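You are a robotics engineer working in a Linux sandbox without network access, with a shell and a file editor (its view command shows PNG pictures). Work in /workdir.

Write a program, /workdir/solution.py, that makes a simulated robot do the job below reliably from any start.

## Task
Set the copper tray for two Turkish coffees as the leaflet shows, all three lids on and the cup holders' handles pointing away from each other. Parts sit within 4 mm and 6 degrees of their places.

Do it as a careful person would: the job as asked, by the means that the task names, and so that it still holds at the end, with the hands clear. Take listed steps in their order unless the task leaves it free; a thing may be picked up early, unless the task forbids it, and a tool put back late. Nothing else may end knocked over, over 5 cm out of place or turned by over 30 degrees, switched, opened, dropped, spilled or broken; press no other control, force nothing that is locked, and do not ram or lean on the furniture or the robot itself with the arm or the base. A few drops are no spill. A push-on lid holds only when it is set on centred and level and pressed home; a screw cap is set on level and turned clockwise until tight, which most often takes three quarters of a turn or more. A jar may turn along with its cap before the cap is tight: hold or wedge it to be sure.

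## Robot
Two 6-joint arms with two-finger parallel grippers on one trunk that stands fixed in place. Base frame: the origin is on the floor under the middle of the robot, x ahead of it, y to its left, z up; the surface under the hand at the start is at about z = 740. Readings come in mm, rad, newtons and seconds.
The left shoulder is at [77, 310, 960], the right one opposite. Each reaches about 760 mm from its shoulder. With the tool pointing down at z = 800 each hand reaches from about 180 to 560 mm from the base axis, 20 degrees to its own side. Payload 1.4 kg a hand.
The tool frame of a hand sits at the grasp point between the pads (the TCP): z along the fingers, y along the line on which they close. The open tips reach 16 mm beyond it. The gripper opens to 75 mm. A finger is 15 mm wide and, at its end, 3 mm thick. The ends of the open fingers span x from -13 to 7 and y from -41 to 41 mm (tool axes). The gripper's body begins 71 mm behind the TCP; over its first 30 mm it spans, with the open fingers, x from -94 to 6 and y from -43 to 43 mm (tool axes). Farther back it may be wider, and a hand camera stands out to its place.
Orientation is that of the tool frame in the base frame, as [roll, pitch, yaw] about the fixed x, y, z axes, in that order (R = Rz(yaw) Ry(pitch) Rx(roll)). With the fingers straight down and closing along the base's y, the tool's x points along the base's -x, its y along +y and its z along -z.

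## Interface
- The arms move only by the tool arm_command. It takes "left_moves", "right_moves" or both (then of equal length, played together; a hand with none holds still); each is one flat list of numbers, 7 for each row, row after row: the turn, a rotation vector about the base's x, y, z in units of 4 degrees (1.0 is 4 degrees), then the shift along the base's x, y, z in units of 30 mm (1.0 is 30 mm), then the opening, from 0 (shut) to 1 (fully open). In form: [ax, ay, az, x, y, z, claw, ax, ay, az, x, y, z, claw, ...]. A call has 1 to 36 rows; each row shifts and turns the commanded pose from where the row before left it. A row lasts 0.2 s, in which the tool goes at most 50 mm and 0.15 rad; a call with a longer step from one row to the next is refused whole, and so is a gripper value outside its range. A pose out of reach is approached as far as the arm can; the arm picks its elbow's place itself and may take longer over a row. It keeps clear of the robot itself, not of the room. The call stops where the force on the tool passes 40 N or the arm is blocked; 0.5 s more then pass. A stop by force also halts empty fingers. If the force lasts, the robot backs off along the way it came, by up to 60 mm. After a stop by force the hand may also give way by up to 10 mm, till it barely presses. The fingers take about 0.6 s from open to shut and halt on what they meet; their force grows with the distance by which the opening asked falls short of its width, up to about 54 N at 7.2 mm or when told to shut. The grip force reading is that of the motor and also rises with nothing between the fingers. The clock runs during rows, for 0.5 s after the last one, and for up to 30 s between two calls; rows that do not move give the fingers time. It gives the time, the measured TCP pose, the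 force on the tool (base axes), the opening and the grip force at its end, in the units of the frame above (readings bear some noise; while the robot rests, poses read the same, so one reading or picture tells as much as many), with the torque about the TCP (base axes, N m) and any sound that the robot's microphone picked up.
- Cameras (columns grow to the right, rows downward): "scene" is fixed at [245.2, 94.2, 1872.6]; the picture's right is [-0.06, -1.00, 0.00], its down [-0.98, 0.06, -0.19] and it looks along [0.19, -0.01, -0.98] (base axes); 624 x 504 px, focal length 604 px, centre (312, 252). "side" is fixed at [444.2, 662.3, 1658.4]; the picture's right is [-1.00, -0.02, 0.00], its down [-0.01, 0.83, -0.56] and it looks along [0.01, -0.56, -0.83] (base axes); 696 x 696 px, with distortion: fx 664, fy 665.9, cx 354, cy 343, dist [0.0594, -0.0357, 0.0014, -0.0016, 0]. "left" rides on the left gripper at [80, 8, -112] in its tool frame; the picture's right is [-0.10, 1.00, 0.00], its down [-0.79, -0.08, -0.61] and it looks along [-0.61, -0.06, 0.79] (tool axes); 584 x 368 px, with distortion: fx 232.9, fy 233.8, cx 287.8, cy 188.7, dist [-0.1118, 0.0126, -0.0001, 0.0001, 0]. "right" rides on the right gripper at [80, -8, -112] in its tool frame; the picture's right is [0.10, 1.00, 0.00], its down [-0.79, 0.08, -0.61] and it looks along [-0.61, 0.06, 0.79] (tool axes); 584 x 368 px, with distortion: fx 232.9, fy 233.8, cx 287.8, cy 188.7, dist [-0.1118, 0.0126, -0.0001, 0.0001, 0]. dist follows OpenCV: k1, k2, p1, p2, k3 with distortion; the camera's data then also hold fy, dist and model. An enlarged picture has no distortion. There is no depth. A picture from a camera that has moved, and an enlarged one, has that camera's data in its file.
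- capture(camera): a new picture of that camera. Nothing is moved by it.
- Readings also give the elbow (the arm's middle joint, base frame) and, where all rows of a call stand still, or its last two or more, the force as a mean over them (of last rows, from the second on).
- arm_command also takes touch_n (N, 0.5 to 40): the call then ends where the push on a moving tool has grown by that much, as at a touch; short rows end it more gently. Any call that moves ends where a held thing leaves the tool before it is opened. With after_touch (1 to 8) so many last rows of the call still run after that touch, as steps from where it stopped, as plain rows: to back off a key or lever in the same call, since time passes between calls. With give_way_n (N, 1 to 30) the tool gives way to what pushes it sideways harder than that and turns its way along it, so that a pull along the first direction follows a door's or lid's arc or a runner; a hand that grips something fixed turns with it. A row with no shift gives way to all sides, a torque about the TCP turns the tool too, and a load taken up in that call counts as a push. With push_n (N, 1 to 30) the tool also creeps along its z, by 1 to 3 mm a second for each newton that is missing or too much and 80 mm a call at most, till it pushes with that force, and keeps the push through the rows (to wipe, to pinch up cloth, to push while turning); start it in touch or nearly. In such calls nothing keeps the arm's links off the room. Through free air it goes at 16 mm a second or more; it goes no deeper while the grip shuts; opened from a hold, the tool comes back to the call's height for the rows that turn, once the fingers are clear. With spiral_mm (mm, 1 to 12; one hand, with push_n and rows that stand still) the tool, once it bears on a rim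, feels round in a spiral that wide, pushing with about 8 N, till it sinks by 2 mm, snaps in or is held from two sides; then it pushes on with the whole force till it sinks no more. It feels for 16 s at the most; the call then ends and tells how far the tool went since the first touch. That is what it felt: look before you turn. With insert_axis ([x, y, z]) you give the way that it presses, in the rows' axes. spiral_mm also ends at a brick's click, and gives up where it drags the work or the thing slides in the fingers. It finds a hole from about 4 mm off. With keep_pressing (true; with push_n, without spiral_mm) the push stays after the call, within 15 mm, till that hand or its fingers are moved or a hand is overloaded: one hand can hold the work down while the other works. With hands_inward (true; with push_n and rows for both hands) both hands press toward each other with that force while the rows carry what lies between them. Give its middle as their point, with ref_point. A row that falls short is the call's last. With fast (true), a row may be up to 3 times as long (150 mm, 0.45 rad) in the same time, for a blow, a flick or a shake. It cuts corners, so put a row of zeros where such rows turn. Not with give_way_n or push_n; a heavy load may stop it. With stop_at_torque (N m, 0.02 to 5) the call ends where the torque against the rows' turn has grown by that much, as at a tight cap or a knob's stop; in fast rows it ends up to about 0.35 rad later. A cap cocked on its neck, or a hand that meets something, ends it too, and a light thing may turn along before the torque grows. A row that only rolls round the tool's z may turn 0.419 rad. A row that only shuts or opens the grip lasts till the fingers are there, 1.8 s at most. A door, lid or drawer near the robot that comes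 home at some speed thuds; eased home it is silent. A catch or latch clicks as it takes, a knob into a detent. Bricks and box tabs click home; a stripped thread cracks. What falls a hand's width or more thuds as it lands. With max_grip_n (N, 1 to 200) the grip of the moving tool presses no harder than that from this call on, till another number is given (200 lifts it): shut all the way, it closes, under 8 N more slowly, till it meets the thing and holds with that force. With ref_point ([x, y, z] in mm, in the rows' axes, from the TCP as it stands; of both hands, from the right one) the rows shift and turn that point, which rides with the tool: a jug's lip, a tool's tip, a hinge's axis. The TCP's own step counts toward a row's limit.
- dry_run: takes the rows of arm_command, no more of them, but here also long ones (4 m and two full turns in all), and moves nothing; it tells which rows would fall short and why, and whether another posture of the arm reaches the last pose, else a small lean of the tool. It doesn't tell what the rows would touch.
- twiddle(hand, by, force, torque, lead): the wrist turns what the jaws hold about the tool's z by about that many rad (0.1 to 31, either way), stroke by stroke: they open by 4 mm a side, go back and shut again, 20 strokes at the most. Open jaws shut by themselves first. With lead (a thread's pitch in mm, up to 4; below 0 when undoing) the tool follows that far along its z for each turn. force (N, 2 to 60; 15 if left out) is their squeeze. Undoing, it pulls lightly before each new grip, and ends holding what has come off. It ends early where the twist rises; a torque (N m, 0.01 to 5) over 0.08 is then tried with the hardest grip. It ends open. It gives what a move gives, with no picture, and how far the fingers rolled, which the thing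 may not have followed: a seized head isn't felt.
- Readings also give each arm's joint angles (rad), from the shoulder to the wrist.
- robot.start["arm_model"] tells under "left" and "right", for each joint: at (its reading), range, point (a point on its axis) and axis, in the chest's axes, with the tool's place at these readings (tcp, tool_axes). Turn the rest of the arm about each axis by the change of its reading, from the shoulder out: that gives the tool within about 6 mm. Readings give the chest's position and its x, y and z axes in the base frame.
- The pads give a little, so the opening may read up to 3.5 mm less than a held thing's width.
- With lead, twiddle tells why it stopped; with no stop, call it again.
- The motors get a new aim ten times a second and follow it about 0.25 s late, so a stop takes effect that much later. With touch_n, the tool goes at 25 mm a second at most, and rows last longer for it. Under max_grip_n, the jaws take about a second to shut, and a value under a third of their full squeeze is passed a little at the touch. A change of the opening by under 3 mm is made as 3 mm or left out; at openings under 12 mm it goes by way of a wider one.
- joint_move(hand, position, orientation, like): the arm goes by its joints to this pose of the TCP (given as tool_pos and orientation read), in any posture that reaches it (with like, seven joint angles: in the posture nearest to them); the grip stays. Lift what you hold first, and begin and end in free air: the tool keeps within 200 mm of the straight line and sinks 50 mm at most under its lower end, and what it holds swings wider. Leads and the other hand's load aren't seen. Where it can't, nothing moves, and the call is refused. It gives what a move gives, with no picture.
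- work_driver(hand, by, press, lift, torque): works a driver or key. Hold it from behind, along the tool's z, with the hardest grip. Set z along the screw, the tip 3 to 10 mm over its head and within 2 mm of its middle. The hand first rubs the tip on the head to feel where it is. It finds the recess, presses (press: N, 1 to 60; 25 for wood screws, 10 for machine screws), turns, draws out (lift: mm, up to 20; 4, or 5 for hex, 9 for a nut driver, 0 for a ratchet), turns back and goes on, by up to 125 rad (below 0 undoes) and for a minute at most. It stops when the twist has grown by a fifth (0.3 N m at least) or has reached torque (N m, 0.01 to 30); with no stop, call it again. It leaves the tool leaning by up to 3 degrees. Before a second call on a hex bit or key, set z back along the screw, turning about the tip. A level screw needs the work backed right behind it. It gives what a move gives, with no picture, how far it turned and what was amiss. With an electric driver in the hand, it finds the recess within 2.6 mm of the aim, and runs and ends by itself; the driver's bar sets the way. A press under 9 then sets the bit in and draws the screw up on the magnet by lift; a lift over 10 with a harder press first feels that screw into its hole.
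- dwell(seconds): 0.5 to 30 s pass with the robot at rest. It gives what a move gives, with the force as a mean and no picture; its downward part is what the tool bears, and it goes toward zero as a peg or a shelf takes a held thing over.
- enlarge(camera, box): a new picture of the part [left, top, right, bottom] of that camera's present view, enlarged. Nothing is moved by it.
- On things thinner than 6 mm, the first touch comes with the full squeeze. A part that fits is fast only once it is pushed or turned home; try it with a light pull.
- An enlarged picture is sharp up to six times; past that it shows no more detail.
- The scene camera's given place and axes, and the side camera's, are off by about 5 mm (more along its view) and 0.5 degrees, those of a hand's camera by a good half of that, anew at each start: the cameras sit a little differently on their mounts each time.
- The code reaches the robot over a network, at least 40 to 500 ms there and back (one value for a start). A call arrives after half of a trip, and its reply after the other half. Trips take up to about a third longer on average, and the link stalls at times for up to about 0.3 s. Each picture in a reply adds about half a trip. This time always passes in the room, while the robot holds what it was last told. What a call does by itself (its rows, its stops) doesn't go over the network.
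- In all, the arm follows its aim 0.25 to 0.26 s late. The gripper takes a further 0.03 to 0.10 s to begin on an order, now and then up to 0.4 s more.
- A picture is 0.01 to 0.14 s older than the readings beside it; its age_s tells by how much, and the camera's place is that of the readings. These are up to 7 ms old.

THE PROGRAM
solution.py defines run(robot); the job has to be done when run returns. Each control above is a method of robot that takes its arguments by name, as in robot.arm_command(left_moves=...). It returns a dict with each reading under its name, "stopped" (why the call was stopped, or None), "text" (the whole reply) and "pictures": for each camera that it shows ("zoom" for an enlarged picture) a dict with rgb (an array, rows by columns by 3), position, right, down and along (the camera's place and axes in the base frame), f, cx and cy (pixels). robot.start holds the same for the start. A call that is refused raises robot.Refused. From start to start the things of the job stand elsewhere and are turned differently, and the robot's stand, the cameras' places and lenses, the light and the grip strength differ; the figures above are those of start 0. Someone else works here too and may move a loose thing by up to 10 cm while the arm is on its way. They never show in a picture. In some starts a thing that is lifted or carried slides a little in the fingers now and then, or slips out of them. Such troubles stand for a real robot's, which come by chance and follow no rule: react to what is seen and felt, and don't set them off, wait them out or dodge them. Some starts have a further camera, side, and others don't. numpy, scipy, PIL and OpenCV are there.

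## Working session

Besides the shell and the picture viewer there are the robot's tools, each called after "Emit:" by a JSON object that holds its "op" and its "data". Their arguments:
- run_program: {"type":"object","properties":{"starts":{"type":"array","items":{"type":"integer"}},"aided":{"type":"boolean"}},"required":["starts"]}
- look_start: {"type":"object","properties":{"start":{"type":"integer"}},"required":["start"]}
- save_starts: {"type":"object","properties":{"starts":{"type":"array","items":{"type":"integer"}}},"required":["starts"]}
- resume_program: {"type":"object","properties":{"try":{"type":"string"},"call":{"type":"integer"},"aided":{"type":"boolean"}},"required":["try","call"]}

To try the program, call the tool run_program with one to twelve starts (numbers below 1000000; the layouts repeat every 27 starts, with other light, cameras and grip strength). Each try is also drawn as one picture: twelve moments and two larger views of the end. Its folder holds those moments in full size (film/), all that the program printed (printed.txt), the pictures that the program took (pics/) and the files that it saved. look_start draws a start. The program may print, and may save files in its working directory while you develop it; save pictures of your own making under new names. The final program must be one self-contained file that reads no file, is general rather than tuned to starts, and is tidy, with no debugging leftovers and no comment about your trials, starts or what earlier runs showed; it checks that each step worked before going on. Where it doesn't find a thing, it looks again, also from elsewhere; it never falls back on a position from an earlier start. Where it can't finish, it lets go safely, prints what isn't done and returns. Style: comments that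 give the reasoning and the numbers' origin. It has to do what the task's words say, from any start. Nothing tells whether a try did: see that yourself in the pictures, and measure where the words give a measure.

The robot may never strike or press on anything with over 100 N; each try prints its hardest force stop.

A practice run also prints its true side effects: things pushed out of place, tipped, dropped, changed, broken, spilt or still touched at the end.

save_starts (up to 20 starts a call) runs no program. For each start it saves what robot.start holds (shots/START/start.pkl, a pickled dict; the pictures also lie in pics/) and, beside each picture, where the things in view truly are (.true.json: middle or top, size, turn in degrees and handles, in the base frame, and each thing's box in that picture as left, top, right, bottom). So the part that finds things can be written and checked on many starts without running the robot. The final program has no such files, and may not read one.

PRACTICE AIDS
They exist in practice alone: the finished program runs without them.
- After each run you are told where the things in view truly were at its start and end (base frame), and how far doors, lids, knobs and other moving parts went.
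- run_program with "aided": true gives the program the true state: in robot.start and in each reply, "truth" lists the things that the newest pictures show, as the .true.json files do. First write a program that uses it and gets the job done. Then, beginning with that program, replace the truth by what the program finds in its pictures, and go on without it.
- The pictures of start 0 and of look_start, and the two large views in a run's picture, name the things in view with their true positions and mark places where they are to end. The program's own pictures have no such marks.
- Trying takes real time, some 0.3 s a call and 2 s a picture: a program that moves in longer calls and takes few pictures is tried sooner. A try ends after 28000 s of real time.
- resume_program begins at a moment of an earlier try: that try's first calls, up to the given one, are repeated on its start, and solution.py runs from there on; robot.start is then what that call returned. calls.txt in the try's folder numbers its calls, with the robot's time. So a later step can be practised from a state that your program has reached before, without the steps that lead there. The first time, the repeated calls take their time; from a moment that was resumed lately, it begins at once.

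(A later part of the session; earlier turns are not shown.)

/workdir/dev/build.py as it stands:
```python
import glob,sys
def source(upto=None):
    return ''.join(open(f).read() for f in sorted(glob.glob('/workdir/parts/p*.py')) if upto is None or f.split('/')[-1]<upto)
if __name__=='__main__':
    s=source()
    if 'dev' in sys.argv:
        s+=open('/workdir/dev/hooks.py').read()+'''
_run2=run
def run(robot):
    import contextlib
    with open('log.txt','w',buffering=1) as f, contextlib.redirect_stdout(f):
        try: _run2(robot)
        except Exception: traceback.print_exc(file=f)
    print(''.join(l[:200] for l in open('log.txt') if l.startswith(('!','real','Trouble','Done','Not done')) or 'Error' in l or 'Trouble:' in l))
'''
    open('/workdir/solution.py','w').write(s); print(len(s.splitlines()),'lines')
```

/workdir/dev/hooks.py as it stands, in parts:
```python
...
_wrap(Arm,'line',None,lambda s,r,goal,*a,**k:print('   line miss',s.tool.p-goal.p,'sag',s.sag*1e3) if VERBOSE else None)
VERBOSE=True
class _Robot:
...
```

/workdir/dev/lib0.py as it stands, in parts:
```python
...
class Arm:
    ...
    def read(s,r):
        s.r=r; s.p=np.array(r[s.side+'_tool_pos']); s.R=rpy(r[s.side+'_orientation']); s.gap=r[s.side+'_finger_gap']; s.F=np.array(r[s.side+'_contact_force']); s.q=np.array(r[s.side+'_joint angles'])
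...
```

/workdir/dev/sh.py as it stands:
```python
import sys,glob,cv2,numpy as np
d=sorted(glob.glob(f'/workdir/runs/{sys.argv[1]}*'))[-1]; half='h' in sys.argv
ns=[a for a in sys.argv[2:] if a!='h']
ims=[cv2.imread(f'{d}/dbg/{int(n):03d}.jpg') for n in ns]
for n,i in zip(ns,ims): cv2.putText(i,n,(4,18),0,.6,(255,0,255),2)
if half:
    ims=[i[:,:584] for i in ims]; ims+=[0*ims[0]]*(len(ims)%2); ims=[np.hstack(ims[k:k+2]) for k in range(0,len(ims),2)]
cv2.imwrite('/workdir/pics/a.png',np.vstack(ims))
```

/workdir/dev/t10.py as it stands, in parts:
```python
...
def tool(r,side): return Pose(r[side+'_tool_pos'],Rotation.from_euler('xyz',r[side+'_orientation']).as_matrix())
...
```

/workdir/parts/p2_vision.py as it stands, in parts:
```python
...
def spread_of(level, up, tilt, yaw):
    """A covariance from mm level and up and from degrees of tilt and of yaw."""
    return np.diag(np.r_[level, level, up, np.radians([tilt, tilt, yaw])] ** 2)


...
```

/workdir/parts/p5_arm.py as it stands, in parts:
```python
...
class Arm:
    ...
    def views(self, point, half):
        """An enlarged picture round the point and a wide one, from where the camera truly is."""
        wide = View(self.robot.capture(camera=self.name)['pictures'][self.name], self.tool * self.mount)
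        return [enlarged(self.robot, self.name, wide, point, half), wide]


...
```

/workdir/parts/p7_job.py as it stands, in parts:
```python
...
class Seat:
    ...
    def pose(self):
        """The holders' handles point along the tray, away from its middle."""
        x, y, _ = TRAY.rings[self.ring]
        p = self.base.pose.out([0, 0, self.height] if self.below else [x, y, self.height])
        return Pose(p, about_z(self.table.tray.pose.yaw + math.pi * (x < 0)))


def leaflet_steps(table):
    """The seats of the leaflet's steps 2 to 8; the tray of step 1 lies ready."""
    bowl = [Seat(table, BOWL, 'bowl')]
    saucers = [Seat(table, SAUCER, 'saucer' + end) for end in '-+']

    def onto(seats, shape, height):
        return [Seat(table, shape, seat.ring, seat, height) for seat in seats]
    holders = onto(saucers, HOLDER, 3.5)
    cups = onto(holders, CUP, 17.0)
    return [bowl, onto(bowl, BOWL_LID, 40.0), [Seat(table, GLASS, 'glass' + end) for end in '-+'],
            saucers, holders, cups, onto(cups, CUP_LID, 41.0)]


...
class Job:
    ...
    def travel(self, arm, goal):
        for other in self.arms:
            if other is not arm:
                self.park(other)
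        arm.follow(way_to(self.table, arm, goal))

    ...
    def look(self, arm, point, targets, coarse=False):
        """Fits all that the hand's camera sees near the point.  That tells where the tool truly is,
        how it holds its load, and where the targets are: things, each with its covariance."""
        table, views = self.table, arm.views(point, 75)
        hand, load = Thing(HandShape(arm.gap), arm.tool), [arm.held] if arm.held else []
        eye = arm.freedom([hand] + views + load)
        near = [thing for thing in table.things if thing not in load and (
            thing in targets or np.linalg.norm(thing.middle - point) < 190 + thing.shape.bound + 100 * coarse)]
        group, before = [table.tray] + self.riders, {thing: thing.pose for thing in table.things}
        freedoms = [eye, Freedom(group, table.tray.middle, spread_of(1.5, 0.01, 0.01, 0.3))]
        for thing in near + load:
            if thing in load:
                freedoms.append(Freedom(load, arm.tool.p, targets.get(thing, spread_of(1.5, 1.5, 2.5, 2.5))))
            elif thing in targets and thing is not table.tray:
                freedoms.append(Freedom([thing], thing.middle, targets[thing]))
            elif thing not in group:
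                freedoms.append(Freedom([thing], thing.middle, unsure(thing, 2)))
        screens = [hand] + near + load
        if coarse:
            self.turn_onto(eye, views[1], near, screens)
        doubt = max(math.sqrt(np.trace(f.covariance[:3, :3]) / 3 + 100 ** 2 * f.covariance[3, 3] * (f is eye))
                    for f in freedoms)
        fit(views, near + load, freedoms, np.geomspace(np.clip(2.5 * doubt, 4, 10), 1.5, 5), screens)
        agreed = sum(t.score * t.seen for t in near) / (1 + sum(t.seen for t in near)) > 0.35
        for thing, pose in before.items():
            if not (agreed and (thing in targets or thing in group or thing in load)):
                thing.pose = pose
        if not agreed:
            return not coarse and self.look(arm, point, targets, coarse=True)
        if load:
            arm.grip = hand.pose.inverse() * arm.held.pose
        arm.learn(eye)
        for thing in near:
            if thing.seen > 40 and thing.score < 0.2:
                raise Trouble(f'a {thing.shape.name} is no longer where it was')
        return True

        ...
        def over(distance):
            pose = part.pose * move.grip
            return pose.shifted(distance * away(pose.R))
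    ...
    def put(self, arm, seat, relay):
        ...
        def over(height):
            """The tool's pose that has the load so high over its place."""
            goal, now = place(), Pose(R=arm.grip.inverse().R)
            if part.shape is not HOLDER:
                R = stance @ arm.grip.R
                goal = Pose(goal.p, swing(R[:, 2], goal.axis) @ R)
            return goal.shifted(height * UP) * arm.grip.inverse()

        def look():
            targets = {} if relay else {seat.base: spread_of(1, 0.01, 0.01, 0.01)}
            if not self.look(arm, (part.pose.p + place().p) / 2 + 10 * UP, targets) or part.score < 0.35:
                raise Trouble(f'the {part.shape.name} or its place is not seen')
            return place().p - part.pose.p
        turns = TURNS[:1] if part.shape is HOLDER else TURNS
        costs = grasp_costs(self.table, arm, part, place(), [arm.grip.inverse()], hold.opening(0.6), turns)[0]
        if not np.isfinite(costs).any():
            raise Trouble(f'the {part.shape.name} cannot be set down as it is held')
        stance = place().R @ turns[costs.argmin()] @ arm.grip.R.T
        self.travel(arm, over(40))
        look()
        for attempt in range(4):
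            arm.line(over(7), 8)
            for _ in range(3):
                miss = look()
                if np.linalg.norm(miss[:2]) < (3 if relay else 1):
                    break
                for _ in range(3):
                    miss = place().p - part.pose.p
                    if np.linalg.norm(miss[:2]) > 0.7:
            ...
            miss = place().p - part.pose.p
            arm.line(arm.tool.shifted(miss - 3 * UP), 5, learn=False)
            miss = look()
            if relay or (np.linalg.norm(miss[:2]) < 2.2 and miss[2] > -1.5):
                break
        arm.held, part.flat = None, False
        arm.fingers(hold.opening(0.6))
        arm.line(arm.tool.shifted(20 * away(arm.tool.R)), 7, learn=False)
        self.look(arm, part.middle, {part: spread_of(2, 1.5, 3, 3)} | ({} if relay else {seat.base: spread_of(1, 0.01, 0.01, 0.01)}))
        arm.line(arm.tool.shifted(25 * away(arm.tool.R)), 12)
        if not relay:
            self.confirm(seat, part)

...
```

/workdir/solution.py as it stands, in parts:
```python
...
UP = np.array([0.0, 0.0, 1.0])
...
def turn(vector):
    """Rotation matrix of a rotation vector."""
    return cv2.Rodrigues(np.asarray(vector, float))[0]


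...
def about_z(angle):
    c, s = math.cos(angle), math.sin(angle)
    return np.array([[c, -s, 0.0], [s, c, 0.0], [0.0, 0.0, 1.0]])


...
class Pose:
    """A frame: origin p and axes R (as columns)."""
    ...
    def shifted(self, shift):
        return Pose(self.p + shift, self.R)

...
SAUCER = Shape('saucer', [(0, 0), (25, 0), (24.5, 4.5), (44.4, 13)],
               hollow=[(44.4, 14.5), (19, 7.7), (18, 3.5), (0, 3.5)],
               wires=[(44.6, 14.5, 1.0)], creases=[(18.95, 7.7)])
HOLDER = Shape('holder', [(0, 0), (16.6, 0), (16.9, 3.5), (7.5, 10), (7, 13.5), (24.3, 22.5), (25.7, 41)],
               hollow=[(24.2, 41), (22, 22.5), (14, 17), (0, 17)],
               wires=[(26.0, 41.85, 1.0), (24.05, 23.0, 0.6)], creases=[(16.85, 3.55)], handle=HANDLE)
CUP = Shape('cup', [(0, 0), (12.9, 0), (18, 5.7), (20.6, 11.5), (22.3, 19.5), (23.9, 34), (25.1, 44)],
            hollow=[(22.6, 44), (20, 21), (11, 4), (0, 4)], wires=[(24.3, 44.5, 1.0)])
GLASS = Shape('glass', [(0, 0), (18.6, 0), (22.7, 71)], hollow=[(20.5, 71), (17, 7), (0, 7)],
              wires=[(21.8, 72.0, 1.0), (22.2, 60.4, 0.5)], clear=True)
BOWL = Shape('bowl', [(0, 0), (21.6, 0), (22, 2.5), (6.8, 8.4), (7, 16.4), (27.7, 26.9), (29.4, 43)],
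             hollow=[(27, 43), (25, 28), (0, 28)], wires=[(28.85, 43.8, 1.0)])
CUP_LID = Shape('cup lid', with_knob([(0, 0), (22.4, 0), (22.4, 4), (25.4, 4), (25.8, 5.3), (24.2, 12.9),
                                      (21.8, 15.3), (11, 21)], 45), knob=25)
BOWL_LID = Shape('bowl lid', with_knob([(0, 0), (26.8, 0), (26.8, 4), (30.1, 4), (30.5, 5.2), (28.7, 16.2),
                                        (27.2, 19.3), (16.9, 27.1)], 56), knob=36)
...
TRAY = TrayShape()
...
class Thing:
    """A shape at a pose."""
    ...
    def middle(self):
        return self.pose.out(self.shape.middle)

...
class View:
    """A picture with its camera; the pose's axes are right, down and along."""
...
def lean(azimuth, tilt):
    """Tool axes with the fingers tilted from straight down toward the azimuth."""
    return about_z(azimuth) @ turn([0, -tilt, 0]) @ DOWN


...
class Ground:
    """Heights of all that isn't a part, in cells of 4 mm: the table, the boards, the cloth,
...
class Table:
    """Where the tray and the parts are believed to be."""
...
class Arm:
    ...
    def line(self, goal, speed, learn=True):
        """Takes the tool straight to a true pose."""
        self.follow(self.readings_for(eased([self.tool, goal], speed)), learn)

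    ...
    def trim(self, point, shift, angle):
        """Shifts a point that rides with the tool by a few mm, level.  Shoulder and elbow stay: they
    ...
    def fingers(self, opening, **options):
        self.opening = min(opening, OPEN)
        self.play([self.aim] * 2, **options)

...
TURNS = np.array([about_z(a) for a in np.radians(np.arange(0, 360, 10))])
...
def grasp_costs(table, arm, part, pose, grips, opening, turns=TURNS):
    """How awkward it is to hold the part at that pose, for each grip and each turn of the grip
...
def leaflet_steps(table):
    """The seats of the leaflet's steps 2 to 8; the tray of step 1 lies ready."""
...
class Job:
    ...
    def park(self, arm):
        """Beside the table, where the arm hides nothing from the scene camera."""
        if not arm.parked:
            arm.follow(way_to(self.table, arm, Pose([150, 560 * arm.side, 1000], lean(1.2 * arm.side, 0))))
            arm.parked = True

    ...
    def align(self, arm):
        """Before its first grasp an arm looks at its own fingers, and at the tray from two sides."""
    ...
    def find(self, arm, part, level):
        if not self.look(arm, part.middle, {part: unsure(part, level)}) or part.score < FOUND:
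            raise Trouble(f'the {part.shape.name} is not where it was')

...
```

View /workdir/pics/a.png

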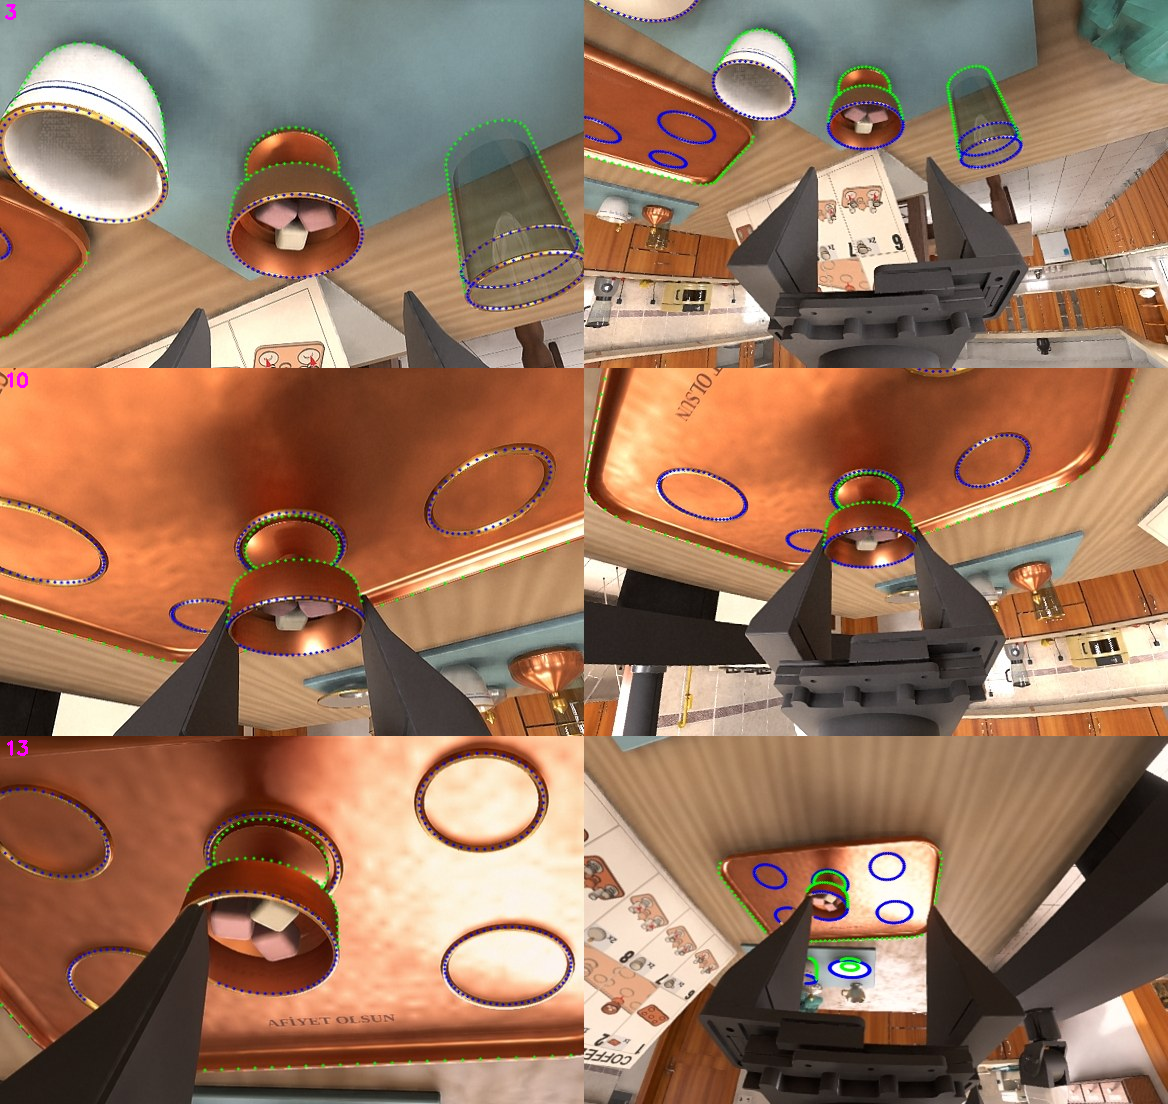

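```bash
cd /workdir && python - <<'E'
s=open('parts/p7_job.py').read()
s=s.replace("""        near = [thing for thing in table.things if thing not in load and (
            thing in targets or np.linalg.norm(thing.middle - point) < 190 + thing.shape.bound + 100 * coarse)]
""","""        near = [thing for thing in table.things if thing not in load and (
            thing in targets or max(np.linalg.norm(thing.middle - point) - 170 - 100 * coarse,
                                    np.linalg.norm(thing.middle - views[0].pose.p) - 360) < thing.shape.bound)]
""")
s=s.replace("if thing.seen > 40 and thing.score < 0.2:","if thing.seen > 40 and thing.score < 0.2 and np.linalg.norm(thing.middle - views[0].pose.p) < 300:")
open('parts/p7_job.py','w').write(s)
E
sed -i 's/^VERBOSE=True/VERBOSE=False/' dev/hooks.py; python dev/build.py dev
```

```text
1671 lines
```

Emit:
{"op": "run_program", "data": {"starts": [2]}}

```text
start 2: the program ran to its end; ended at 215 s after 156 calls; force stops 0; side effects: hw set glass0 is still touched; picture: runs/015_start2/film.png
truly, at the start (base frame, mm): copper coffee tray middle [465.0, 99.0, 747.0], turned -173.0 degrees; metal saucer middle [457.0, 310.0, 756.0], turned -90.0 degrees; cup holder middle [457.0, 433.0, 769.0], turned -37.0 degrees; porcelain cup middle [550.0, 300.0, 770.0], turned -90.0 degrees; small cup lid middle [570.0, 451.0, 770.0], turned 7.0 degrees; small water glass middle [675.0, 408.0, 784.0], turned 74.0 degrees; metal saucer middle [410.0, -197.0, 756.0], turned 17.0 degrees; cup holder middle [420.0, -303.0, 769.0], turned -88.0 degrees; porcelain cup middle [520.0, -190.0, 770.0], turned -84.0 degrees; small cup lid middle [543.0, -325.0, 770.0], turned 131.0 degrees; small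 water glass middle [624.0, -290.0, 784.0], turned -84.0 degrees; footed sweet bowl middle [625.0, 331.0, 770.0], turned -165.0 degrees; large sweet lid middle [597.0, -204.0, 776.0], turned 17.0 degrees; cup board middle [545.0, 355.0, 744.0], turned -90.0 degrees
truly, at the end (base frame, mm): copper coffee tray middle [465.0, 99.0, 747.0], turned -173.0 degrees; metal saucer middle [457.0, 310.0, 756.0], turned -90.0 degrees; cup holder middle [457.0, 433.0, 769.0], turned -37.0 degrees; porcelain cup middle [550.0, 300.0, 770.0], turned -90.0 degrees; small cup lid middle [570.0, 451.0, 770.0], turned 7.0 degrees; small water glass middle [672.0, 407.0, 799.0], turned 74.0 degrees; metal saucer middle [410.0, -197.0, 756.0], turned 17.0 degrees; cup holder middle [420.0, -303.0, 769.0], turned -88.0 degrees; porcelain cup middle [520.0, -190.0, 770.0], turned -84.0 degrees; small cup lid middle [543.0, -325.0, 770.0], turned 131.0 degrees; small water glass middle [389.0, 31.0, 780.0], turned -98.0 degrees; footed sweet bowl middle [468.0, 64.0, 766.0], turned 112.0 degrees; large sweet lid middle [468.0, 65.0, 810.0], turned 34.0 degrees; cup board middle [545.0, 355.0, 744.0], turned -90.0 degrees; teal t-shirt middle [666.0, 611.0, 771.0], its own corners (two of the hem, then the upper outer ends) [[700.0, 583.0, 742.0], [642.0, 594.0, 741.0], [580.0, 579.0, 741.0], [714.0, 648.0, 741.0]], the middle of its top edge [609.0, 626.0, 762.0], 20% lying open; coffee service leaflet middle [813.0, 75.0, 873.0], turned -89.0 degrees
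<run_path>.Trouble: the glass does not sit in the fingers as it should
real time 204.85599732398987
```

```bash
cd /workdir && cat runs/015_start2/log.txt | sed 's/eye[^|]*|//' | cut -c1-200 | tail -n +18 | head -90
```

```text
placed bowl [-1.8 -1.7 -0.1] 0.8312625187546938 0.7280023695916771 89.97429988876125
CHOOSE c63 t93 bowl lid [ 600.8 -199.2  776. ] right cost 1.0 lean 30 bowl None
   mount True [2.6 0.5 3.5]
   L12 c69   | tray:0.64/256 saucer:0.70/132
   L13 c72   | tray:0.75/257 bowl:0.50/106
CHOOSE c72 t107 bowl lid [ 600.8 -199.2  776. ] right cost 1.0 lean 23 bowl None
   L14 c75  bowl lid[0.8 1.3 0. ][-0.   0.  -0.1] | tray:0.68/169 cup:0.82/74 bowl lid:0.82/128 cup lid:0.59/9 glass:0.71/156
   L15 c78  bowl lid[-0.2  0.8  0. ][ 0. -0.  0.] | tray:0.70/144 cup:0.82/78 bowl lid:0.81/130 cup lid:0.58/15 glass:0.71/156
   L16 c81  bowl lid[ 0.2 -0.3  0. ][ 0. -0.  0.] | tray:0.60/131 cup:0.82/87 bowl lid:0.85/133 cup lid:0.69/48 glass:0.69/156
   fingers 0 gap 10.9
   L17 c87  bowl lid[-0.6  0.   0.7][ 0.3 -0.6  0. ] | tray:0.71/144 cup:0.79/59 cup lid:0.44/5 glass:0.73/156 bowl lid:0.86/103
   L18 c90  bowl[1.2 1.4 0. ][-0.  0. -0.] bowl lid[-0.7 -0.6  0.3][ 0.7 -1.1 -0.1] | tray:0.82/186 bowl:0.74/92 bowl lid:0.82/102
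   L19 c93  bowl[-0.1  0.2 -0. ][ 0.  0. -0.] bowl lid[-0.4 -0.5  0.5][-0.1  0.1 -0. ] | tray:0.81/221 bowl:0.79/75 bowl lid:0.83/103
   L20 c96  bowl[0.3 0.2 0. ][-0.  0.  0.] bowl lid[-0.1  0.   0.2][-0.2  0.1  0. ] | tray:0.81/222 bowl:0.81/76 bowl lid:0.83/104
   L21 c101  bowl[-0.8  0.  -0. ][ 0. -0. -0.] bowl lid[-0.1  0.  -0.1][ 0.1 -0.3  0. ] | tray:0.82/225 bowl:0.76/72 bowl lid:0.80/96
   L22 c107  bowl[1.4 0.7 0. ][ 0.  0. -0.] bowl lid[ 0.5  0.4 -0.4][ 0.2 -0.3 -0. ] | tray:0.81/224 bowl:0.72/79 bowl lid:0.82/102
   fingers 25.799999999999997 gap 26.0
   L23 c111  bowl lid[-0.8 -0.3 -0.9][ 0.2 -0.5 -0. ] bowl[-0.9 -0.4 -0. ][ 0. -0.  0.] | tray:0.76/240 bowl lid:0.74/119 bowl:0.65/77
placed bowl lid [ 1.5  1.7 -0.4] 1.236470251936504 0.7448523800984251 -169.9097571484229
CHOOSE c112 t151 glass [ 627.  -285.2  784.5] right cost 1.0 lean 30 glass+ None
   L24 c115  glass[ 0.8 -0.7 -0. ][-0.  -0.  -0.1] | cup lid:0.71/67 glass:0.67/155
   L25 c118  glass[-0.1  0.4 -0. ][ 0. -0. -0.] | cup lid:0.71/74 glass:0.66/155
   L26 c121  glass[ 0.3 -0.1 -0. ][-0. -0. -0.] | cup lid:0.71/78 glass:0.63/156
   fingers 0 gap 43.2
   L27 c126  glass[-0.3  0.1  0.3][ 0.7 -0.3 -0. ] | cup lid:0.72/75 glass:0.68/127
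   L28 c129  glass[ 0.2 -0.1 -0.1][ 0.  -0.1 -0. ] | tray:0.68/235 bowl lid:0.75/124 bowl:0.63/92 glass:0.71/127
   L29 c132  glass[-0.2  0.   0.1][0.1 0.1 0. ] | tray:0.67/239 bowl lid:0.65/45 bowl:0.77/90 glass:0.71/127
   L30 c135  glass[-0.4  0.2  0.2][0.  0.1 0. ] | tray:0.68/242 bowl lid:0.65/39 bowl:0.74/89 glass:0.71/128
   fingers 57.6 gap 57.2
   L31 c139  glass[-0.4  0.7 -0.3][ 0.1 -0.5 -0. ] | tray:0.68/237 bowl lid:0.57/42 glass:0.69/155 bowl:0.79/85
placed glass [-1.3  0.3  0.7] 0.7283321234435712 0.6907744546748744 159.9821503778538
CHOOSE c140 t185 glass [682.  417.2 781.1] left cost 2.2 lean 45 glass- None
   L32 c144  glass[-1.5 -2.6  2.6][ 0.2 -0.2 -0. ] | cup:0.81/30 glass:0.68/156
   L33 c147  glass[-0.   0.   0.2][-0.1  0.1  0. ] | glass:0.64/149
   L34 c150  glass[ 0.2 -0.2 -0.2][-0.1  0.1  0. ] | glass:0.61/143
   fingers 0 gap 42.9
   L35 c154  glass[-0.1 -0.6  1. ][-0.2  0.5  0.2] | glass:0.66/119
   L36 c156  glass[-0.2 -0.5  1. ][-0.3  0.5  0.2] | glass:0.66/119
Traceback (most recent call last):
  File "solution.py", line 1661, in run
    try: _run(_Robot(robot))
         ~~~~^^^^^^^^^^^^^^^
  File "solution.py", line 1612, in run
    Job(robot).work()
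    ~~~~~~~~~~~~~~~^^
  File "solution.py", line 1600, in work
    self.take(move)
    ~~~~~~~~~^^^^^^
  File "solution.py", line 1532, in take
    raise Trouble(f'the {part.shape.name} does not sit in the fingers as it should')
<run_path>.Trouble: the glass does not sit in the fingers as it should
real time 204.85599732398987
```

```bash
cd /workdir && sed -n 8,17p runs/015_start2/log.txt | cut -c1-220; python dev/sh.py 015 h 10 11 13 20 22 23
```

```text
   L4 c36 eye [ 0.2  2.  -0.4] [-0.2 -0.   0.2] | bowl[ 0.1 -0.4 -0. ][-0.  -0.  -0.1] | tray:0.61/159 saucer:0.81/21 cup:0.80/91 bowl:0.81/124 glass:0.69/151
   L5 c39 eye [0.  0.5 0.1] [-0.  0.  0.] | bowl[-0.2  0.5 -0. ][-0.  -0.  -0.1] | tray:0.58/143 saucer:0.79/17 cup:0.78/96 bowl:0.79/126 glass:0.72/127
   fingers 0 gap 56.7
   L6 c44 eye [ 0.1  0.5 -1.2] [-0.1 -0.1 -0. ] | bowl[ 0.3 -0.5 -0.7][-0.5 -0.6 -0.1] | tray:0.59/157 saucer:0.81/19 cup:0.80/91 glass:0.68/157 bowl:0.84/111
   L7 c47 eye [ 0.   2.2 -1.9] [0.5 0.1 0. ] | tray[-0.4 -1.2  0. ][-0. -0. -0.] bowl[0.3 0.1 0.2][ 0.1 -0.1 -0. ] | tray:0.76/241 bowl:0.81/112
   L8 c50 eye [ 0.8 -0.2  1.3] [ 0.1 -0.3 -0. ] | tray[-0.7  0.2 -0. ][-0.  0.  0.] bowl[-0.1  0.1 -0. ][-0.3 -0.1 -0. ] | tray:0.74/220 bowl:0.78/111
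   L9 c55 eye [-0.2 -0.4 -0.1] [-0.  -0.1 -0. ] | tray[0.3 0.5 0. ][0. 0. 0.] bowl[ 0.1 -0.1  0. ][0.2 0.2 0. ] | tray:0.73/220 bowl:0.81/113
   L10 c58 eye [0.1 0.3 0.5] [0. 0. 0.] | tray[-0.2 -0.5 -0. ][ 0. -0. -0.] bowl[-0.   0.1  0.1][-0.1 -0.1 -0. ] | tray:0.73/222 bowl:0.79/112
   fingers 70.5 gap 70.7
   L11 c62 eye [-0.4 -0.7 -0.7] [ 0.1  0.  -0.1] | tray[0.6 1.  0. ][-0.   0.   0.1] bowl[-0.2 -0.3 -1. ][-1.1 -0.1  0. ] | tray:0.74/225 bowl:0.73/123
```

View /workdir/pics/a.png

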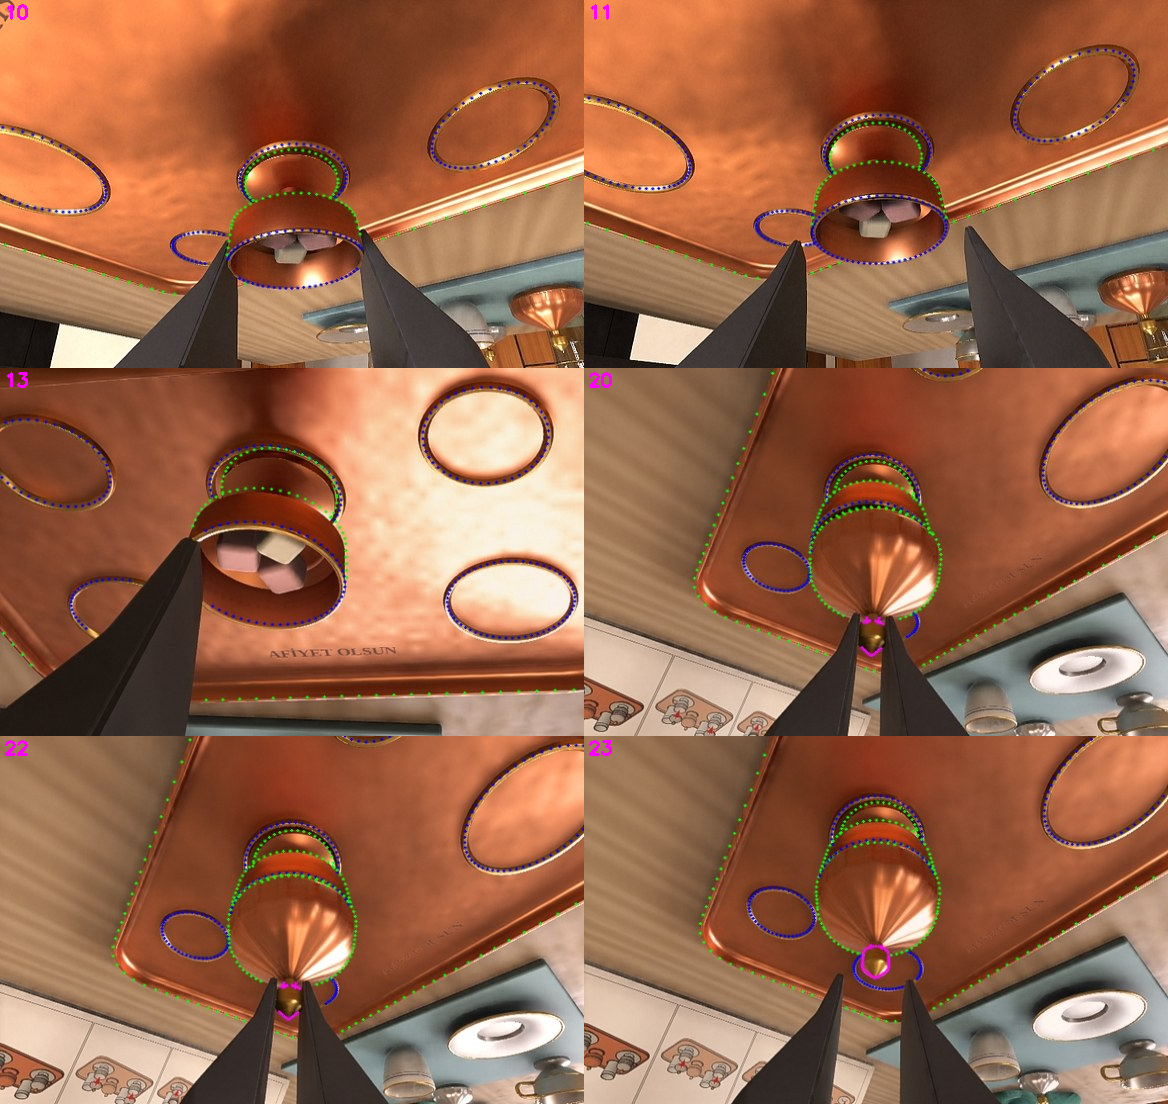

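```bash
cd /workdir && python - <<'E'
s=open('parts/p7_job.py').read()
s=s.replace("agreed = sum(t.score * t.seen for t in near) / (1 + sum(t.seen for t in near)) > 0.35","agreed = sum((t.score - 0.35) * t.seen for t in near) > -5")
s=s.replace("""        def look():
            targets = {} if relay else {seat.base: spread_of(1, 0.01, 0.01, 0.01)}
""","""        def look(base=0.2):
            targets = {} if relay else {seat.base: spread_of(base, 0.01, 0.01, 0.01)}
""")
s=s.replace("""        self.travel(arm, over(40))
        look()
""","""        self.travel(arm, over(40))
        look(base=1.5)
""")
s=s.replace("{part: spread_of(2, 1.5, 3, 3)} | ({} if relay else {seat.base: spread_of(1, 0.01, 0.01, 0.01)}))","{part: spread_of(2, 1.5, 3, 3)})")
s=s.replace("BOWL_LID, 40.0","BOWL_LID, 39.2")
open('parts/p7_job.py','w').write(s)
E
python dev/build.py dev
```

```text
1671 lines
```

Emit:
{"op": "run_program", "data": {"starts": [2]}}

```text
start 2: the program ran to its end; ended at 302 s after 243 calls; force stops 0; side effects: none; picture: runs/016_start2/film.png
truly, at the start (base frame, mm): copper coffee tray middle [465.0, 99.0, 747.0], turned -173.0 degrees; metal saucer middle [457.0, 310.0, 756.0], turned -90.0 degrees; cup holder middle [457.0, 433.0, 769.0], turned -37.0 degrees; porcelain cup middle [550.0, 300.0, 770.0], turned -90.0 degrees; small cup lid middle [570.0, 451.0, 770.0], turned 7.0 degrees; small water glass middle [675.0, 408.0, 784.0], turned 74.0 degrees; metal saucer middle [410.0, -197.0, 756.0], turned 17.0 degrees; cup holder middle [420.0, -303.0, 769.0], turned -88.0 degrees; porcelain cup middle [520.0, -190.0, 770.0], turned -84.0 degrees; small cup lid middle [543.0, -325.0, 770.0], turned 131.0 degrees; small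 water glass middle [624.0, -290.0, 784.0], turned -84.0 degrees; footed sweet bowl middle [625.0, 331.0, 770.0], turned -165.0 degrees; large sweet lid middle [597.0, -204.0, 776.0], turned 17.0 degrees; cup board middle [545.0, 355.0, 744.0], turned -90.0 degrees
truly, at the end (base frame, mm): copper coffee tray middle [465.0, 99.0, 747.0], turned -173.0 degrees; metal saucer middle [454.0, 305.0, 756.0], turned -88.0 degrees; cup holder middle [457.0, 433.0, 769.0], turned -37.0 degrees; porcelain cup middle [550.0, 300.0, 770.0], turned -90.0 degrees; small cup lid middle [570.0, 451.0, 770.0], turned 7.0 degrees; small water glass middle [554.0, 51.0, 780.0], turned 61.0 degrees; metal saucer middle [410.0, -197.0, 756.0], turned 17.0 degrees; cup holder middle [420.0, -303.0, 769.0], turned -88.0 degrees; porcelain cup middle [520.0, -190.0, 770.0], turned -84.0 degrees; small cup lid middle [543.0, -325.0, 770.0], turned 131.0 degrees; small water glass middle [389.0, 31.0, 780.0], turned -97.0 degrees; footed sweet bowl middle [470.0, 63.0, 766.0], turned -159.0 degrees; large sweet lid middle [469.0, 63.0, 810.0], turned -35.0 degrees; cup board middle [545.0, 355.0, 744.0], turned -90.0 degrees; teal t-shirt middle [666.0, 611.0, 771.0], its own corners (two of the hem, then the upper outer ends) [[700.0, 583.0, 742.0], [642.0, 594.0, 741.0], [580.0, 579.0, 741.0], [714.0, 648.0, 741.0]], the middle of its top edge [609.0, 626.0, 762.0], 20% lying open; coffee service leaflet middle [813.0, 75.0, 873.0], turned -89.0 degrees
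<run_path>.Trouble: the left arm was stopped: stopped in row 5 (left hand): the held thing left the tool; the commanded pose is now the measured one
real time 297.95303654670715
```

```bash
cd /workdir && cat runs/016_start2/log.txt | sed 's/eye[^|]*|//' | cut -c1-170 | awk '/CHOOSE.*saucer/{f=1} f||/placed/' | head -70
```

```text
placed bowl [ 1.9 -0.8  0.3] 1.07991940897409 0.7638498156851007 0.0311102413645703
placed bowl lid [1.5 0.6 0.6] 2.5763192077453523 0.8422902356095311 120.026030465447
placed glass [-1.1 -0.2  0.5] 0.30822404085624866 0.6916583429930842 160.25310514636973
placed glass [ 2.7 -0.8 -0.4] 0.40440810039573766 0.7921675812168621 -20.128021861517617
CHOOSE c230 t284 saucer [461.  316.9 755.8] left cost 8.2 lean 0 saucer- None
   L53 c233  saucer[-0.6  0.2  0. ][-0.   0.  -0.4] | tray:0.56/226 saucer:0.87/126 cup:0.84/78 cup lid:0.73/121 holder:0.61/126
   L54 c236  saucer[ 0.2 -0.2  0. ][-0.  0. -0.] | tray:0.55/192 saucer:0.89/115 cup:0.86/29 cup lid:0.72/124 holder:0.75/122
   L55 c239  saucer[0.  0.3 0. ][-0.  0. -0.] | tray:0.57/186 saucer:0.88/112 cup:0.83/21 cup lid:0.75/125 holder:0.80/120
   fingers 0 gap 27.8
Traceback (most recent call last):
  File "solution.py", line 1661, in run
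    try: _run(_Robot(robot))
         ~~~~^^^^^^^^^^^^^^^
  File "solution.py", line 1612, in run
    Job(robot).work()
    ~~~~~~~~~~~~~~~^^
  File "solution.py", line 1600, in work
    self.take(move)
    ~~~~~~~~~^^^^^^
  File "solution.py", line 1530, in take
    arm.line(arm.tool.shifted(25 * UP), 8)
    ~~~~~~~~^^^^^^^^^^^^^^^^^^^^^^^^^^^^^^
  File "solution.py", line 1640, in g
    r=f(self,*a,**k)
  File "solution.py", line 1067, in line
    self.follow(self.readings_for(eased([self.tool, goal], speed)), learn)
    ~~~~~~~~~~~^^^^^^^^^^^^^^^^^^^^^^^^^^^^^^^^^^^^^^^^^^^^^^^^^^^^^^^^^^^
  File "solution.py", line 1061, in follow
    self.play(aims + aims[-1:])
    ~~~~~~~~~^^^^^^^^^^^^^^^^^^
  File "solution.py", line 1052, in play
    raise Trouble(f"the {self.name} arm was stopped: {reply['stopped']}")
<run_path>.Trouble: the left arm was stopped: stopped in row 5 (left hand): the held thing left the tool; the commanded pose is now the measured one
real time 297.95303654670715
```

```bash
cd /workdir && cat > dev/quick.py <<'E'
NAMES={'metal saucer':SAUCER,'cup holder':HOLDER,'porcelain cup':CUP,'small cup lid':CUP_LID,'small water glass':GLASS,'footed sweet bowl':BOWL,'large sweet lid':BOWL_LID,'copper coffee tray':TRAY}
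def from_truth(t):
    sh=NAMES[t['name']]; R=about_z(np.radians(t['yaw'])); c=np.array(t['centre'])
    if sh is TRAY: return Thing(sh,Pose([c[0],c[1],740],R))
    if sh is HOLDER: c=c-R[:,0]*9.5
    th=Thing(sh,Pose(c-[0,0,sh.height/2] if t['tilt'] else [c[0],c[1],t['foot_top_z'][0]],R)); th.flat=not t['tilt']; return th
def quick(job):
    for arm in job.arms: job.park(arm)
    r=job.robot.capture(camera='scene'); T=[from_truth(t) for t in r['truth'] if t['name'] in NAMES]
    p=r['pictures']['scene']; p=dict(p,rgb=cv2.resize(p['rgb'],None,fx=3,fy=3),f=p['f']*3,cx=p['cx']*3,cy=p['cy']*3)
    job.table=Table(Ground(View(p)),T[0]); job.table.parts=T[1:]; job.steps=leaflet_steps(job.table)
E
cat > dev/exp1.py <<'E'
def _run(robot):
    job=Job(robot); quick(job); arm=job.arms[1]; job.align(arm)
    part=min((p for p in job.table.parts if p.shape is SAUCER),key=lambda p:p.middle[1]); ims=[]
    def snap():
        v=arm.views(part.middle,45)[0]; ims.append(cv2.resize(v.rgb,(390,246)))
    for psi,force,press in [(0,20,3),(0,50,6),(10,20,3),(20,20,3),(20,50,5),(30,30,4),(-10,30,4)]:
        R=turn([math.radians(psi),0,0])@lean(0,0); grip=Pose([0,18.3,3.5]-R@[.5,-13.5*(1-.004*psi),14.2],R)
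        c=grasp_costs(job.table,arm,part,part.pose,[grip],41)[0]; grip=Pose(R=TURNS[c.argmin()])*grip
        def over(d): p=part.pose*grip; return p.shifted(d*UP)
        arm.opening=41; job.travel(arm,over(40)); part.flat=True; job.find(arm,part,4); arm.line(over(7),10); job.find(arm,part,2)
        for _ in range(3):
            m=over(7).p-arm.tool.p
            if np.linalg.norm(m[:2])>1: arm.trim(arm.tool.p,m,np.zeros(3))
        arm.line(over(-press),4,learn=False); print('psi',psi,force,press,'cost',c.min(),'at',arm.tool.p-over(0).p); snap()
        arm.fingers(0,max_grip_n=force); snap(); print('at',arm.tool.p-over(0).p)
        try:
            arm.line(over(25),5); snap(); print('lifted gap',arm.gap); arm.line(over(-2),5,learn=False)
        except Trouble as e: print(e,arm.tool.p-over(0).p,arm.gap); snap()
        arm.fingers(41); arm.line(over(30),10)
        cv2.imwrite('a.png',np.vstack([np.hstack(ims[k:k+3]) for k in range(0,len(ims),3)])[...,::-1])
E
cat > dev/mk.sh <<'E'
#!/bin/bash
cd /workdir; python dev/build.py dev; cat dev/quick.py "$@" >> solution.py
E
chmod +x dev/mk.sh; dev/mk.sh dev/exp1.py
```

```text
1671 lines
```

Emit:
{"op": "run_program", "data": {"starts": [2], "aided": true}}

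```text
start 2: the program ran to its end; ended at 73 s after 52 calls; force stops 0; side effects: none; picture: runs/017_start2/film.png
truly, at the start (base frame, mm): copper coffee tray middle [465.0, 99.0, 747.0], turned -173.0 degrees; metal saucer middle [457.0, 310.0, 756.0], turned -90.0 degrees; cup holder middle [457.0, 433.0, 769.0], turned -37.0 degrees; porcelain cup middle [550.0, 300.0, 770.0], turned -90.0 degrees; small cup lid middle [570.0, 451.0, 770.0], turned 7.0 degrees; small water glass middle [675.0, 408.0, 784.0], turned 74.0 degrees; metal saucer middle [410.0, -197.0, 756.0], turned 17.0 degrees; cup holder middle [420.0, -303.0, 769.0], turned -88.0 degrees; porcelain cup middle [520.0, -190.0, 770.0], turned -84.0 degrees; small cup lid middle [543.0, -325.0, 770.0], turned 131.0 degrees; small water glass middle [624.0, -290.0, 784.0], turned -84.0 degrees; footed sweet bowl middle [625.0, 331.0, 770.0], turned -165.0 degrees; large sweet lid middle [597.0, -204.0, 776.0], turned 17.0 degrees; cup board middle [545.0, 355.0, 744.0], turned -90.0 degrees
truly, at the end (base frame, mm): copper coffee tray middle [465.0, 99.0, 747.0], turned -173.0 degrees; metal saucer middle [457.0, 310.0, 756.0], turned -90.0 degrees; cup holder middle [457.0, 433.0, 769.0], turned -37.0 degrees; porcelain cup middle [550.0, 300.0, 770.0], turned -90.0 degrees; small cup lid middle [570.0, 451.0, 770.0], turned 7.0 degrees; small water glass middle [675.0, 408.0, 784.0], turned 74.0 degrees; metal saucer middle [393.0, -209.0, 756.0], turned 26.0 degrees; cup holder middle [420.0, -303.0, 769.0], turned -88.0 degrees; porcelain cup middle [520.0, -190.0, 770.0], turned -84.0 degrees; small cup lid middle [544.0, -325.0, 770.0], turned 131.0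 degrees; small water glass middle [624.0, -290.0, 784.0], turned -84.0 degrees; footed sweet bowl middle [625.0, 331.0, 770.0], turned -165.0 degrees; large sweet lid middle [597.0, -204.0, 776.0], turned 17.0 degrees; sweets board middle [521.0, -245.0, 744.0], turned -84.0 degrees
<run_path>.Trouble: a saucer is no longer where it was
real time 53.5969500541687
```

```bash
cd /workdir && grep -v '^   L' runs/017_start2/log.txt | cut -c1-170 | head -70; cp runs/017_start2/a.png pics/a.png
```

```text
   mount True [2.6 0.5 3.6]
psi 0 20 3 cost 4.261479591836734 at [-0.1  1.2  0.2]
   fingers 0 gap 27.3
at [-0.  -0.2  1.3]
the right arm was stopped: stopped in row 5 (right hand): the held thing left the tool; the commanded pose is now the measured one [ 2.9  0.8 19.3] 10.7
   fingers 41 gap 41.3
psi 0 50 6 cost 4.261611419419568 at [-1.1  0.   1. ]
   fingers 0 gap 26.8
at [-1.4  1.1  1.9]
the right arm was stopped: stopped in row 3 (right hand): the held thing left the tool; the commanded pose is now the measured one [-0.5  0.9 13.3] 0.0
   fingers 41 gap 41.3
Traceback (most recent call last):
  File "solution.py", line 1661, in run
    try: _run(_Robot(robot))
         ~~~~^^^^^^^^^^^^^^^
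  File "solution.py", line 1692, in _run
    arm.opening=41; job.travel(arm,over(40)); part.flat=True; job.find(arm,part,4); arm.line(over(7),10); job.find(arm,part,2)
                                                              ~~~~~~~~^^^^^^^^^^^^
  File "solution.py", line 1500, in find
    if not self.look(arm, part.middle, {part: unsure(part, level)}) or part.score < FOUND:
           ~~~~~~~~~^^^^^^^^^^^^^^^^^^^^^^^^^^^^^^^^^^^^^^^^^^^^^^^
  File "solution.py", line 1640, in g
    r=f(self,*a,**k)
  File "solution.py", line 1452, in look
    raise Trouble(f'a {thing.shape.name} is no longer where it was')
<run_path>.Trouble: a saucer is no longer where it was
real time 53.5969500541687
```

View /workdir/pics/a.png

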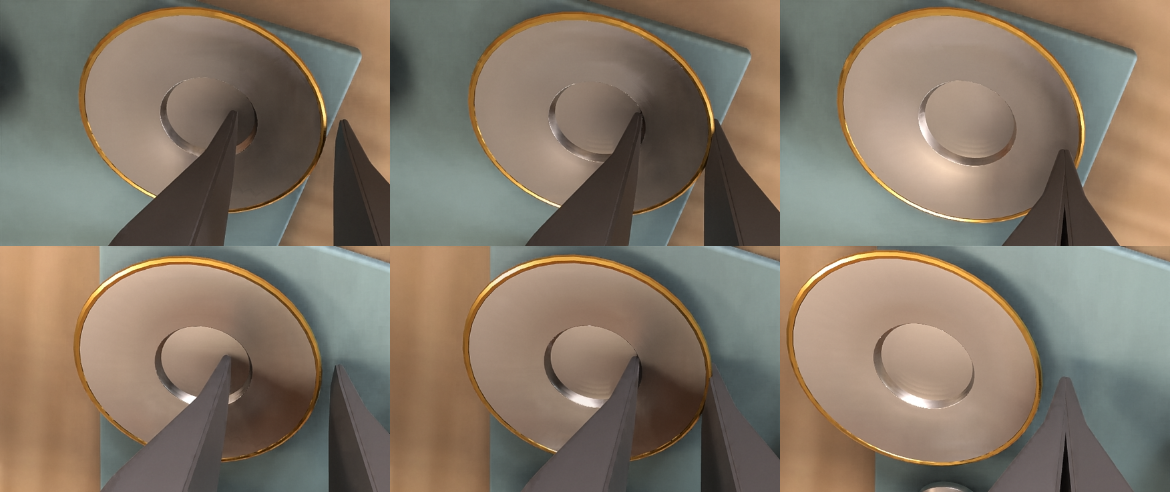

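```bash
cd /workdir && cat > dev/exp1.py <<'E'
def _run(robot):
    job=Job(robot); quick(job); arm=job.arms[1]; job.align(arm)
    part=min((p for p in job.table.parts if p.shape is SAUCER),key=lambda p:p.middle[1]); ims=[]
    job.table.parts=[p for p in job.table.parts]
    def truth():
        r=robot.capture(camera='right'); return min([t for t in r['truth'] if 'saucer' in t['name']],key=lambda t:t['centre'][1])
    def snap():
        v=arm.views(part.middle,45)[0]; ims.append(cv2.resize(v.rgb,(390,246)))
    for psi,force,press,th in [('in',10,3,0),('in',25,3,0),('in',15,3,25),(20,20,3,0),(-20,20,3,0),(10,8,3,0),(-10,8,3,0)]:
        inside=psi=='in'
        if inside: R=lean(0,math.radians(th)); grip=Pose([0,0,3.5]-R@[.5+th/5,0,14.2],R); op=18
        else: R=turn([math.radians(psi),0,0])@lean(0,0); grip=Pose([0,18.3,3.5]-R@[.5,-13.5,14.2],R); op=41
        c=grasp_costs(job.table,arm,part,part.pose,[grip],op)[0]; grip=Pose(R=TURNS[c.argmin()])*grip
        def over(d): p=part.pose*grip; return p.shifted(d*UP)
        arm.opening=op; job.travel(arm,over(40)); part.flat=True; job.find(arm,part,4); arm.line(over(9),10); job.find(arm,part,2)
        for _ in range(3):
            m=over(9).p-arm.tool.p
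            if np.linalg.norm(m[:2])>1: arm.trim(arm.tool.p,m,np.zeros(3))
        arm.line(over(-press),4,learn=False); print('psi',psi,force,press,'cost',c.min(),'at',arm.tool.p-over(0).p); snap()
        if inside: arm.fingers(32+force/7.5,max_grip_n=force); print('force',robot.dwell(seconds=.5)['right_grasp_force'])
        else: arm.fingers(0,max_grip_n=force)
        snap(); print('at',arm.tool.p-over(0).p)
        try:
            arm.line(over(25),5); snap(); print('lifted gap',arm.gap,truth()); robot.dwell(seconds=10); print(truth()); arm.line(over(-2),5,learn=False)
        except Trouble as e: print(e,arm.tool.p-over(0).p,arm.gap); snap()
        arm.fingers(op); arm.line(over(30),10); part.pose=from_truth(truth()).pose
        cv2.imwrite('a.png',np.vstack([np.hstack(ims[k:k+3]) for k in range(0,len(ims),3)])[...,::-1])
E
dev/mk.sh dev/exp1.py
```

```text
1671 lines
```

Emit:
{"op": "run_program", "data": {"starts": [2], "aided": true}}

```text
start 2: the program ran to its end; ended at 27 s after 13 calls; force stops 0; side effects: none; picture: runs/018_start2/film.png
truly, at the start (base frame, mm): copper coffee tray middle [465.0, 99.0, 747.0], turned -173.0 degrees; metal saucer middle [457.0, 310.0, 756.0], turned -90.0 degrees; cup holder middle [457.0, 433.0, 769.0], turned -37.0 degrees; porcelain cup middle [550.0, 300.0, 770.0], turned -90.0 degrees; small cup lid middle [570.0, 451.0, 770.0], turned 7.0 degrees; small water glass middle [675.0, 408.0, 784.0], turned 74.0 degrees; metal saucer middle [410.0, -197.0, 756.0], turned 17.0 degrees; cup holder middle [420.0, -303.0, 769.0], turned -88.0 degrees; porcelain cup middle [520.0, -190.0, 770.0], turned -84.0 degrees; small cup lid middle [543.0, -325.0, 770.0], turned 131.0 degrees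; small water glass middle [624.0, -290.0, 784.0], turned -84.0 degrees; footed sweet bowl middle [625.0, 331.0, 770.0], turned -165.0 degrees; large sweet lid middle [597.0, -204.0, 776.0], turned 17.0 degrees; cup board middle [545.0, 355.0, 744.0], turned -90.0 degrees
truly, at the end (base frame, mm): copper coffee tray middle [465.0, 99.0, 747.0], turned -173.0 degrees; metal saucer middle [457.0, 310.0, 756.0], turned -90.0 degrees; cup holder middle [457.0, 433.0, 769.0], turned -37.0 degrees; porcelain cup middle [550.0, 300.0, 770.0], turned -90.0 degrees; small cup lid middle [570.0, 451.0, 770.0], turned 7.0 degrees; small water glass middle [675.0, 408.0, 784.0], turned 74.0 degrees; metal saucer middle [433.0, -217.0, 756.0], turned 16.0 degrees; cup holder middle [420.0, -303.0, 769.0], turned -88.0 degrees; porcelain cup middle [520.0, -190.0, 770.0], turned -84.0 degrees; small cup lid middle [543.0, -325.0, 770.0], turned 131.0 degrees; small water glass middle [624.0, -290.0, 784.0], turned -84.0 degrees; footed sweet bowl middle [625.0, 331.0, 770.0], turned -165.0 degrees; large sweet lid middle [597.0, -204.0, 776.0], turned 17.0 degrees; sweets board middle [521.0, -245.0, 744.0], turned -84.0 degrees
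<run_path>.Trouble: a saucer is no longer where it was
real time 19.700168132781982
```

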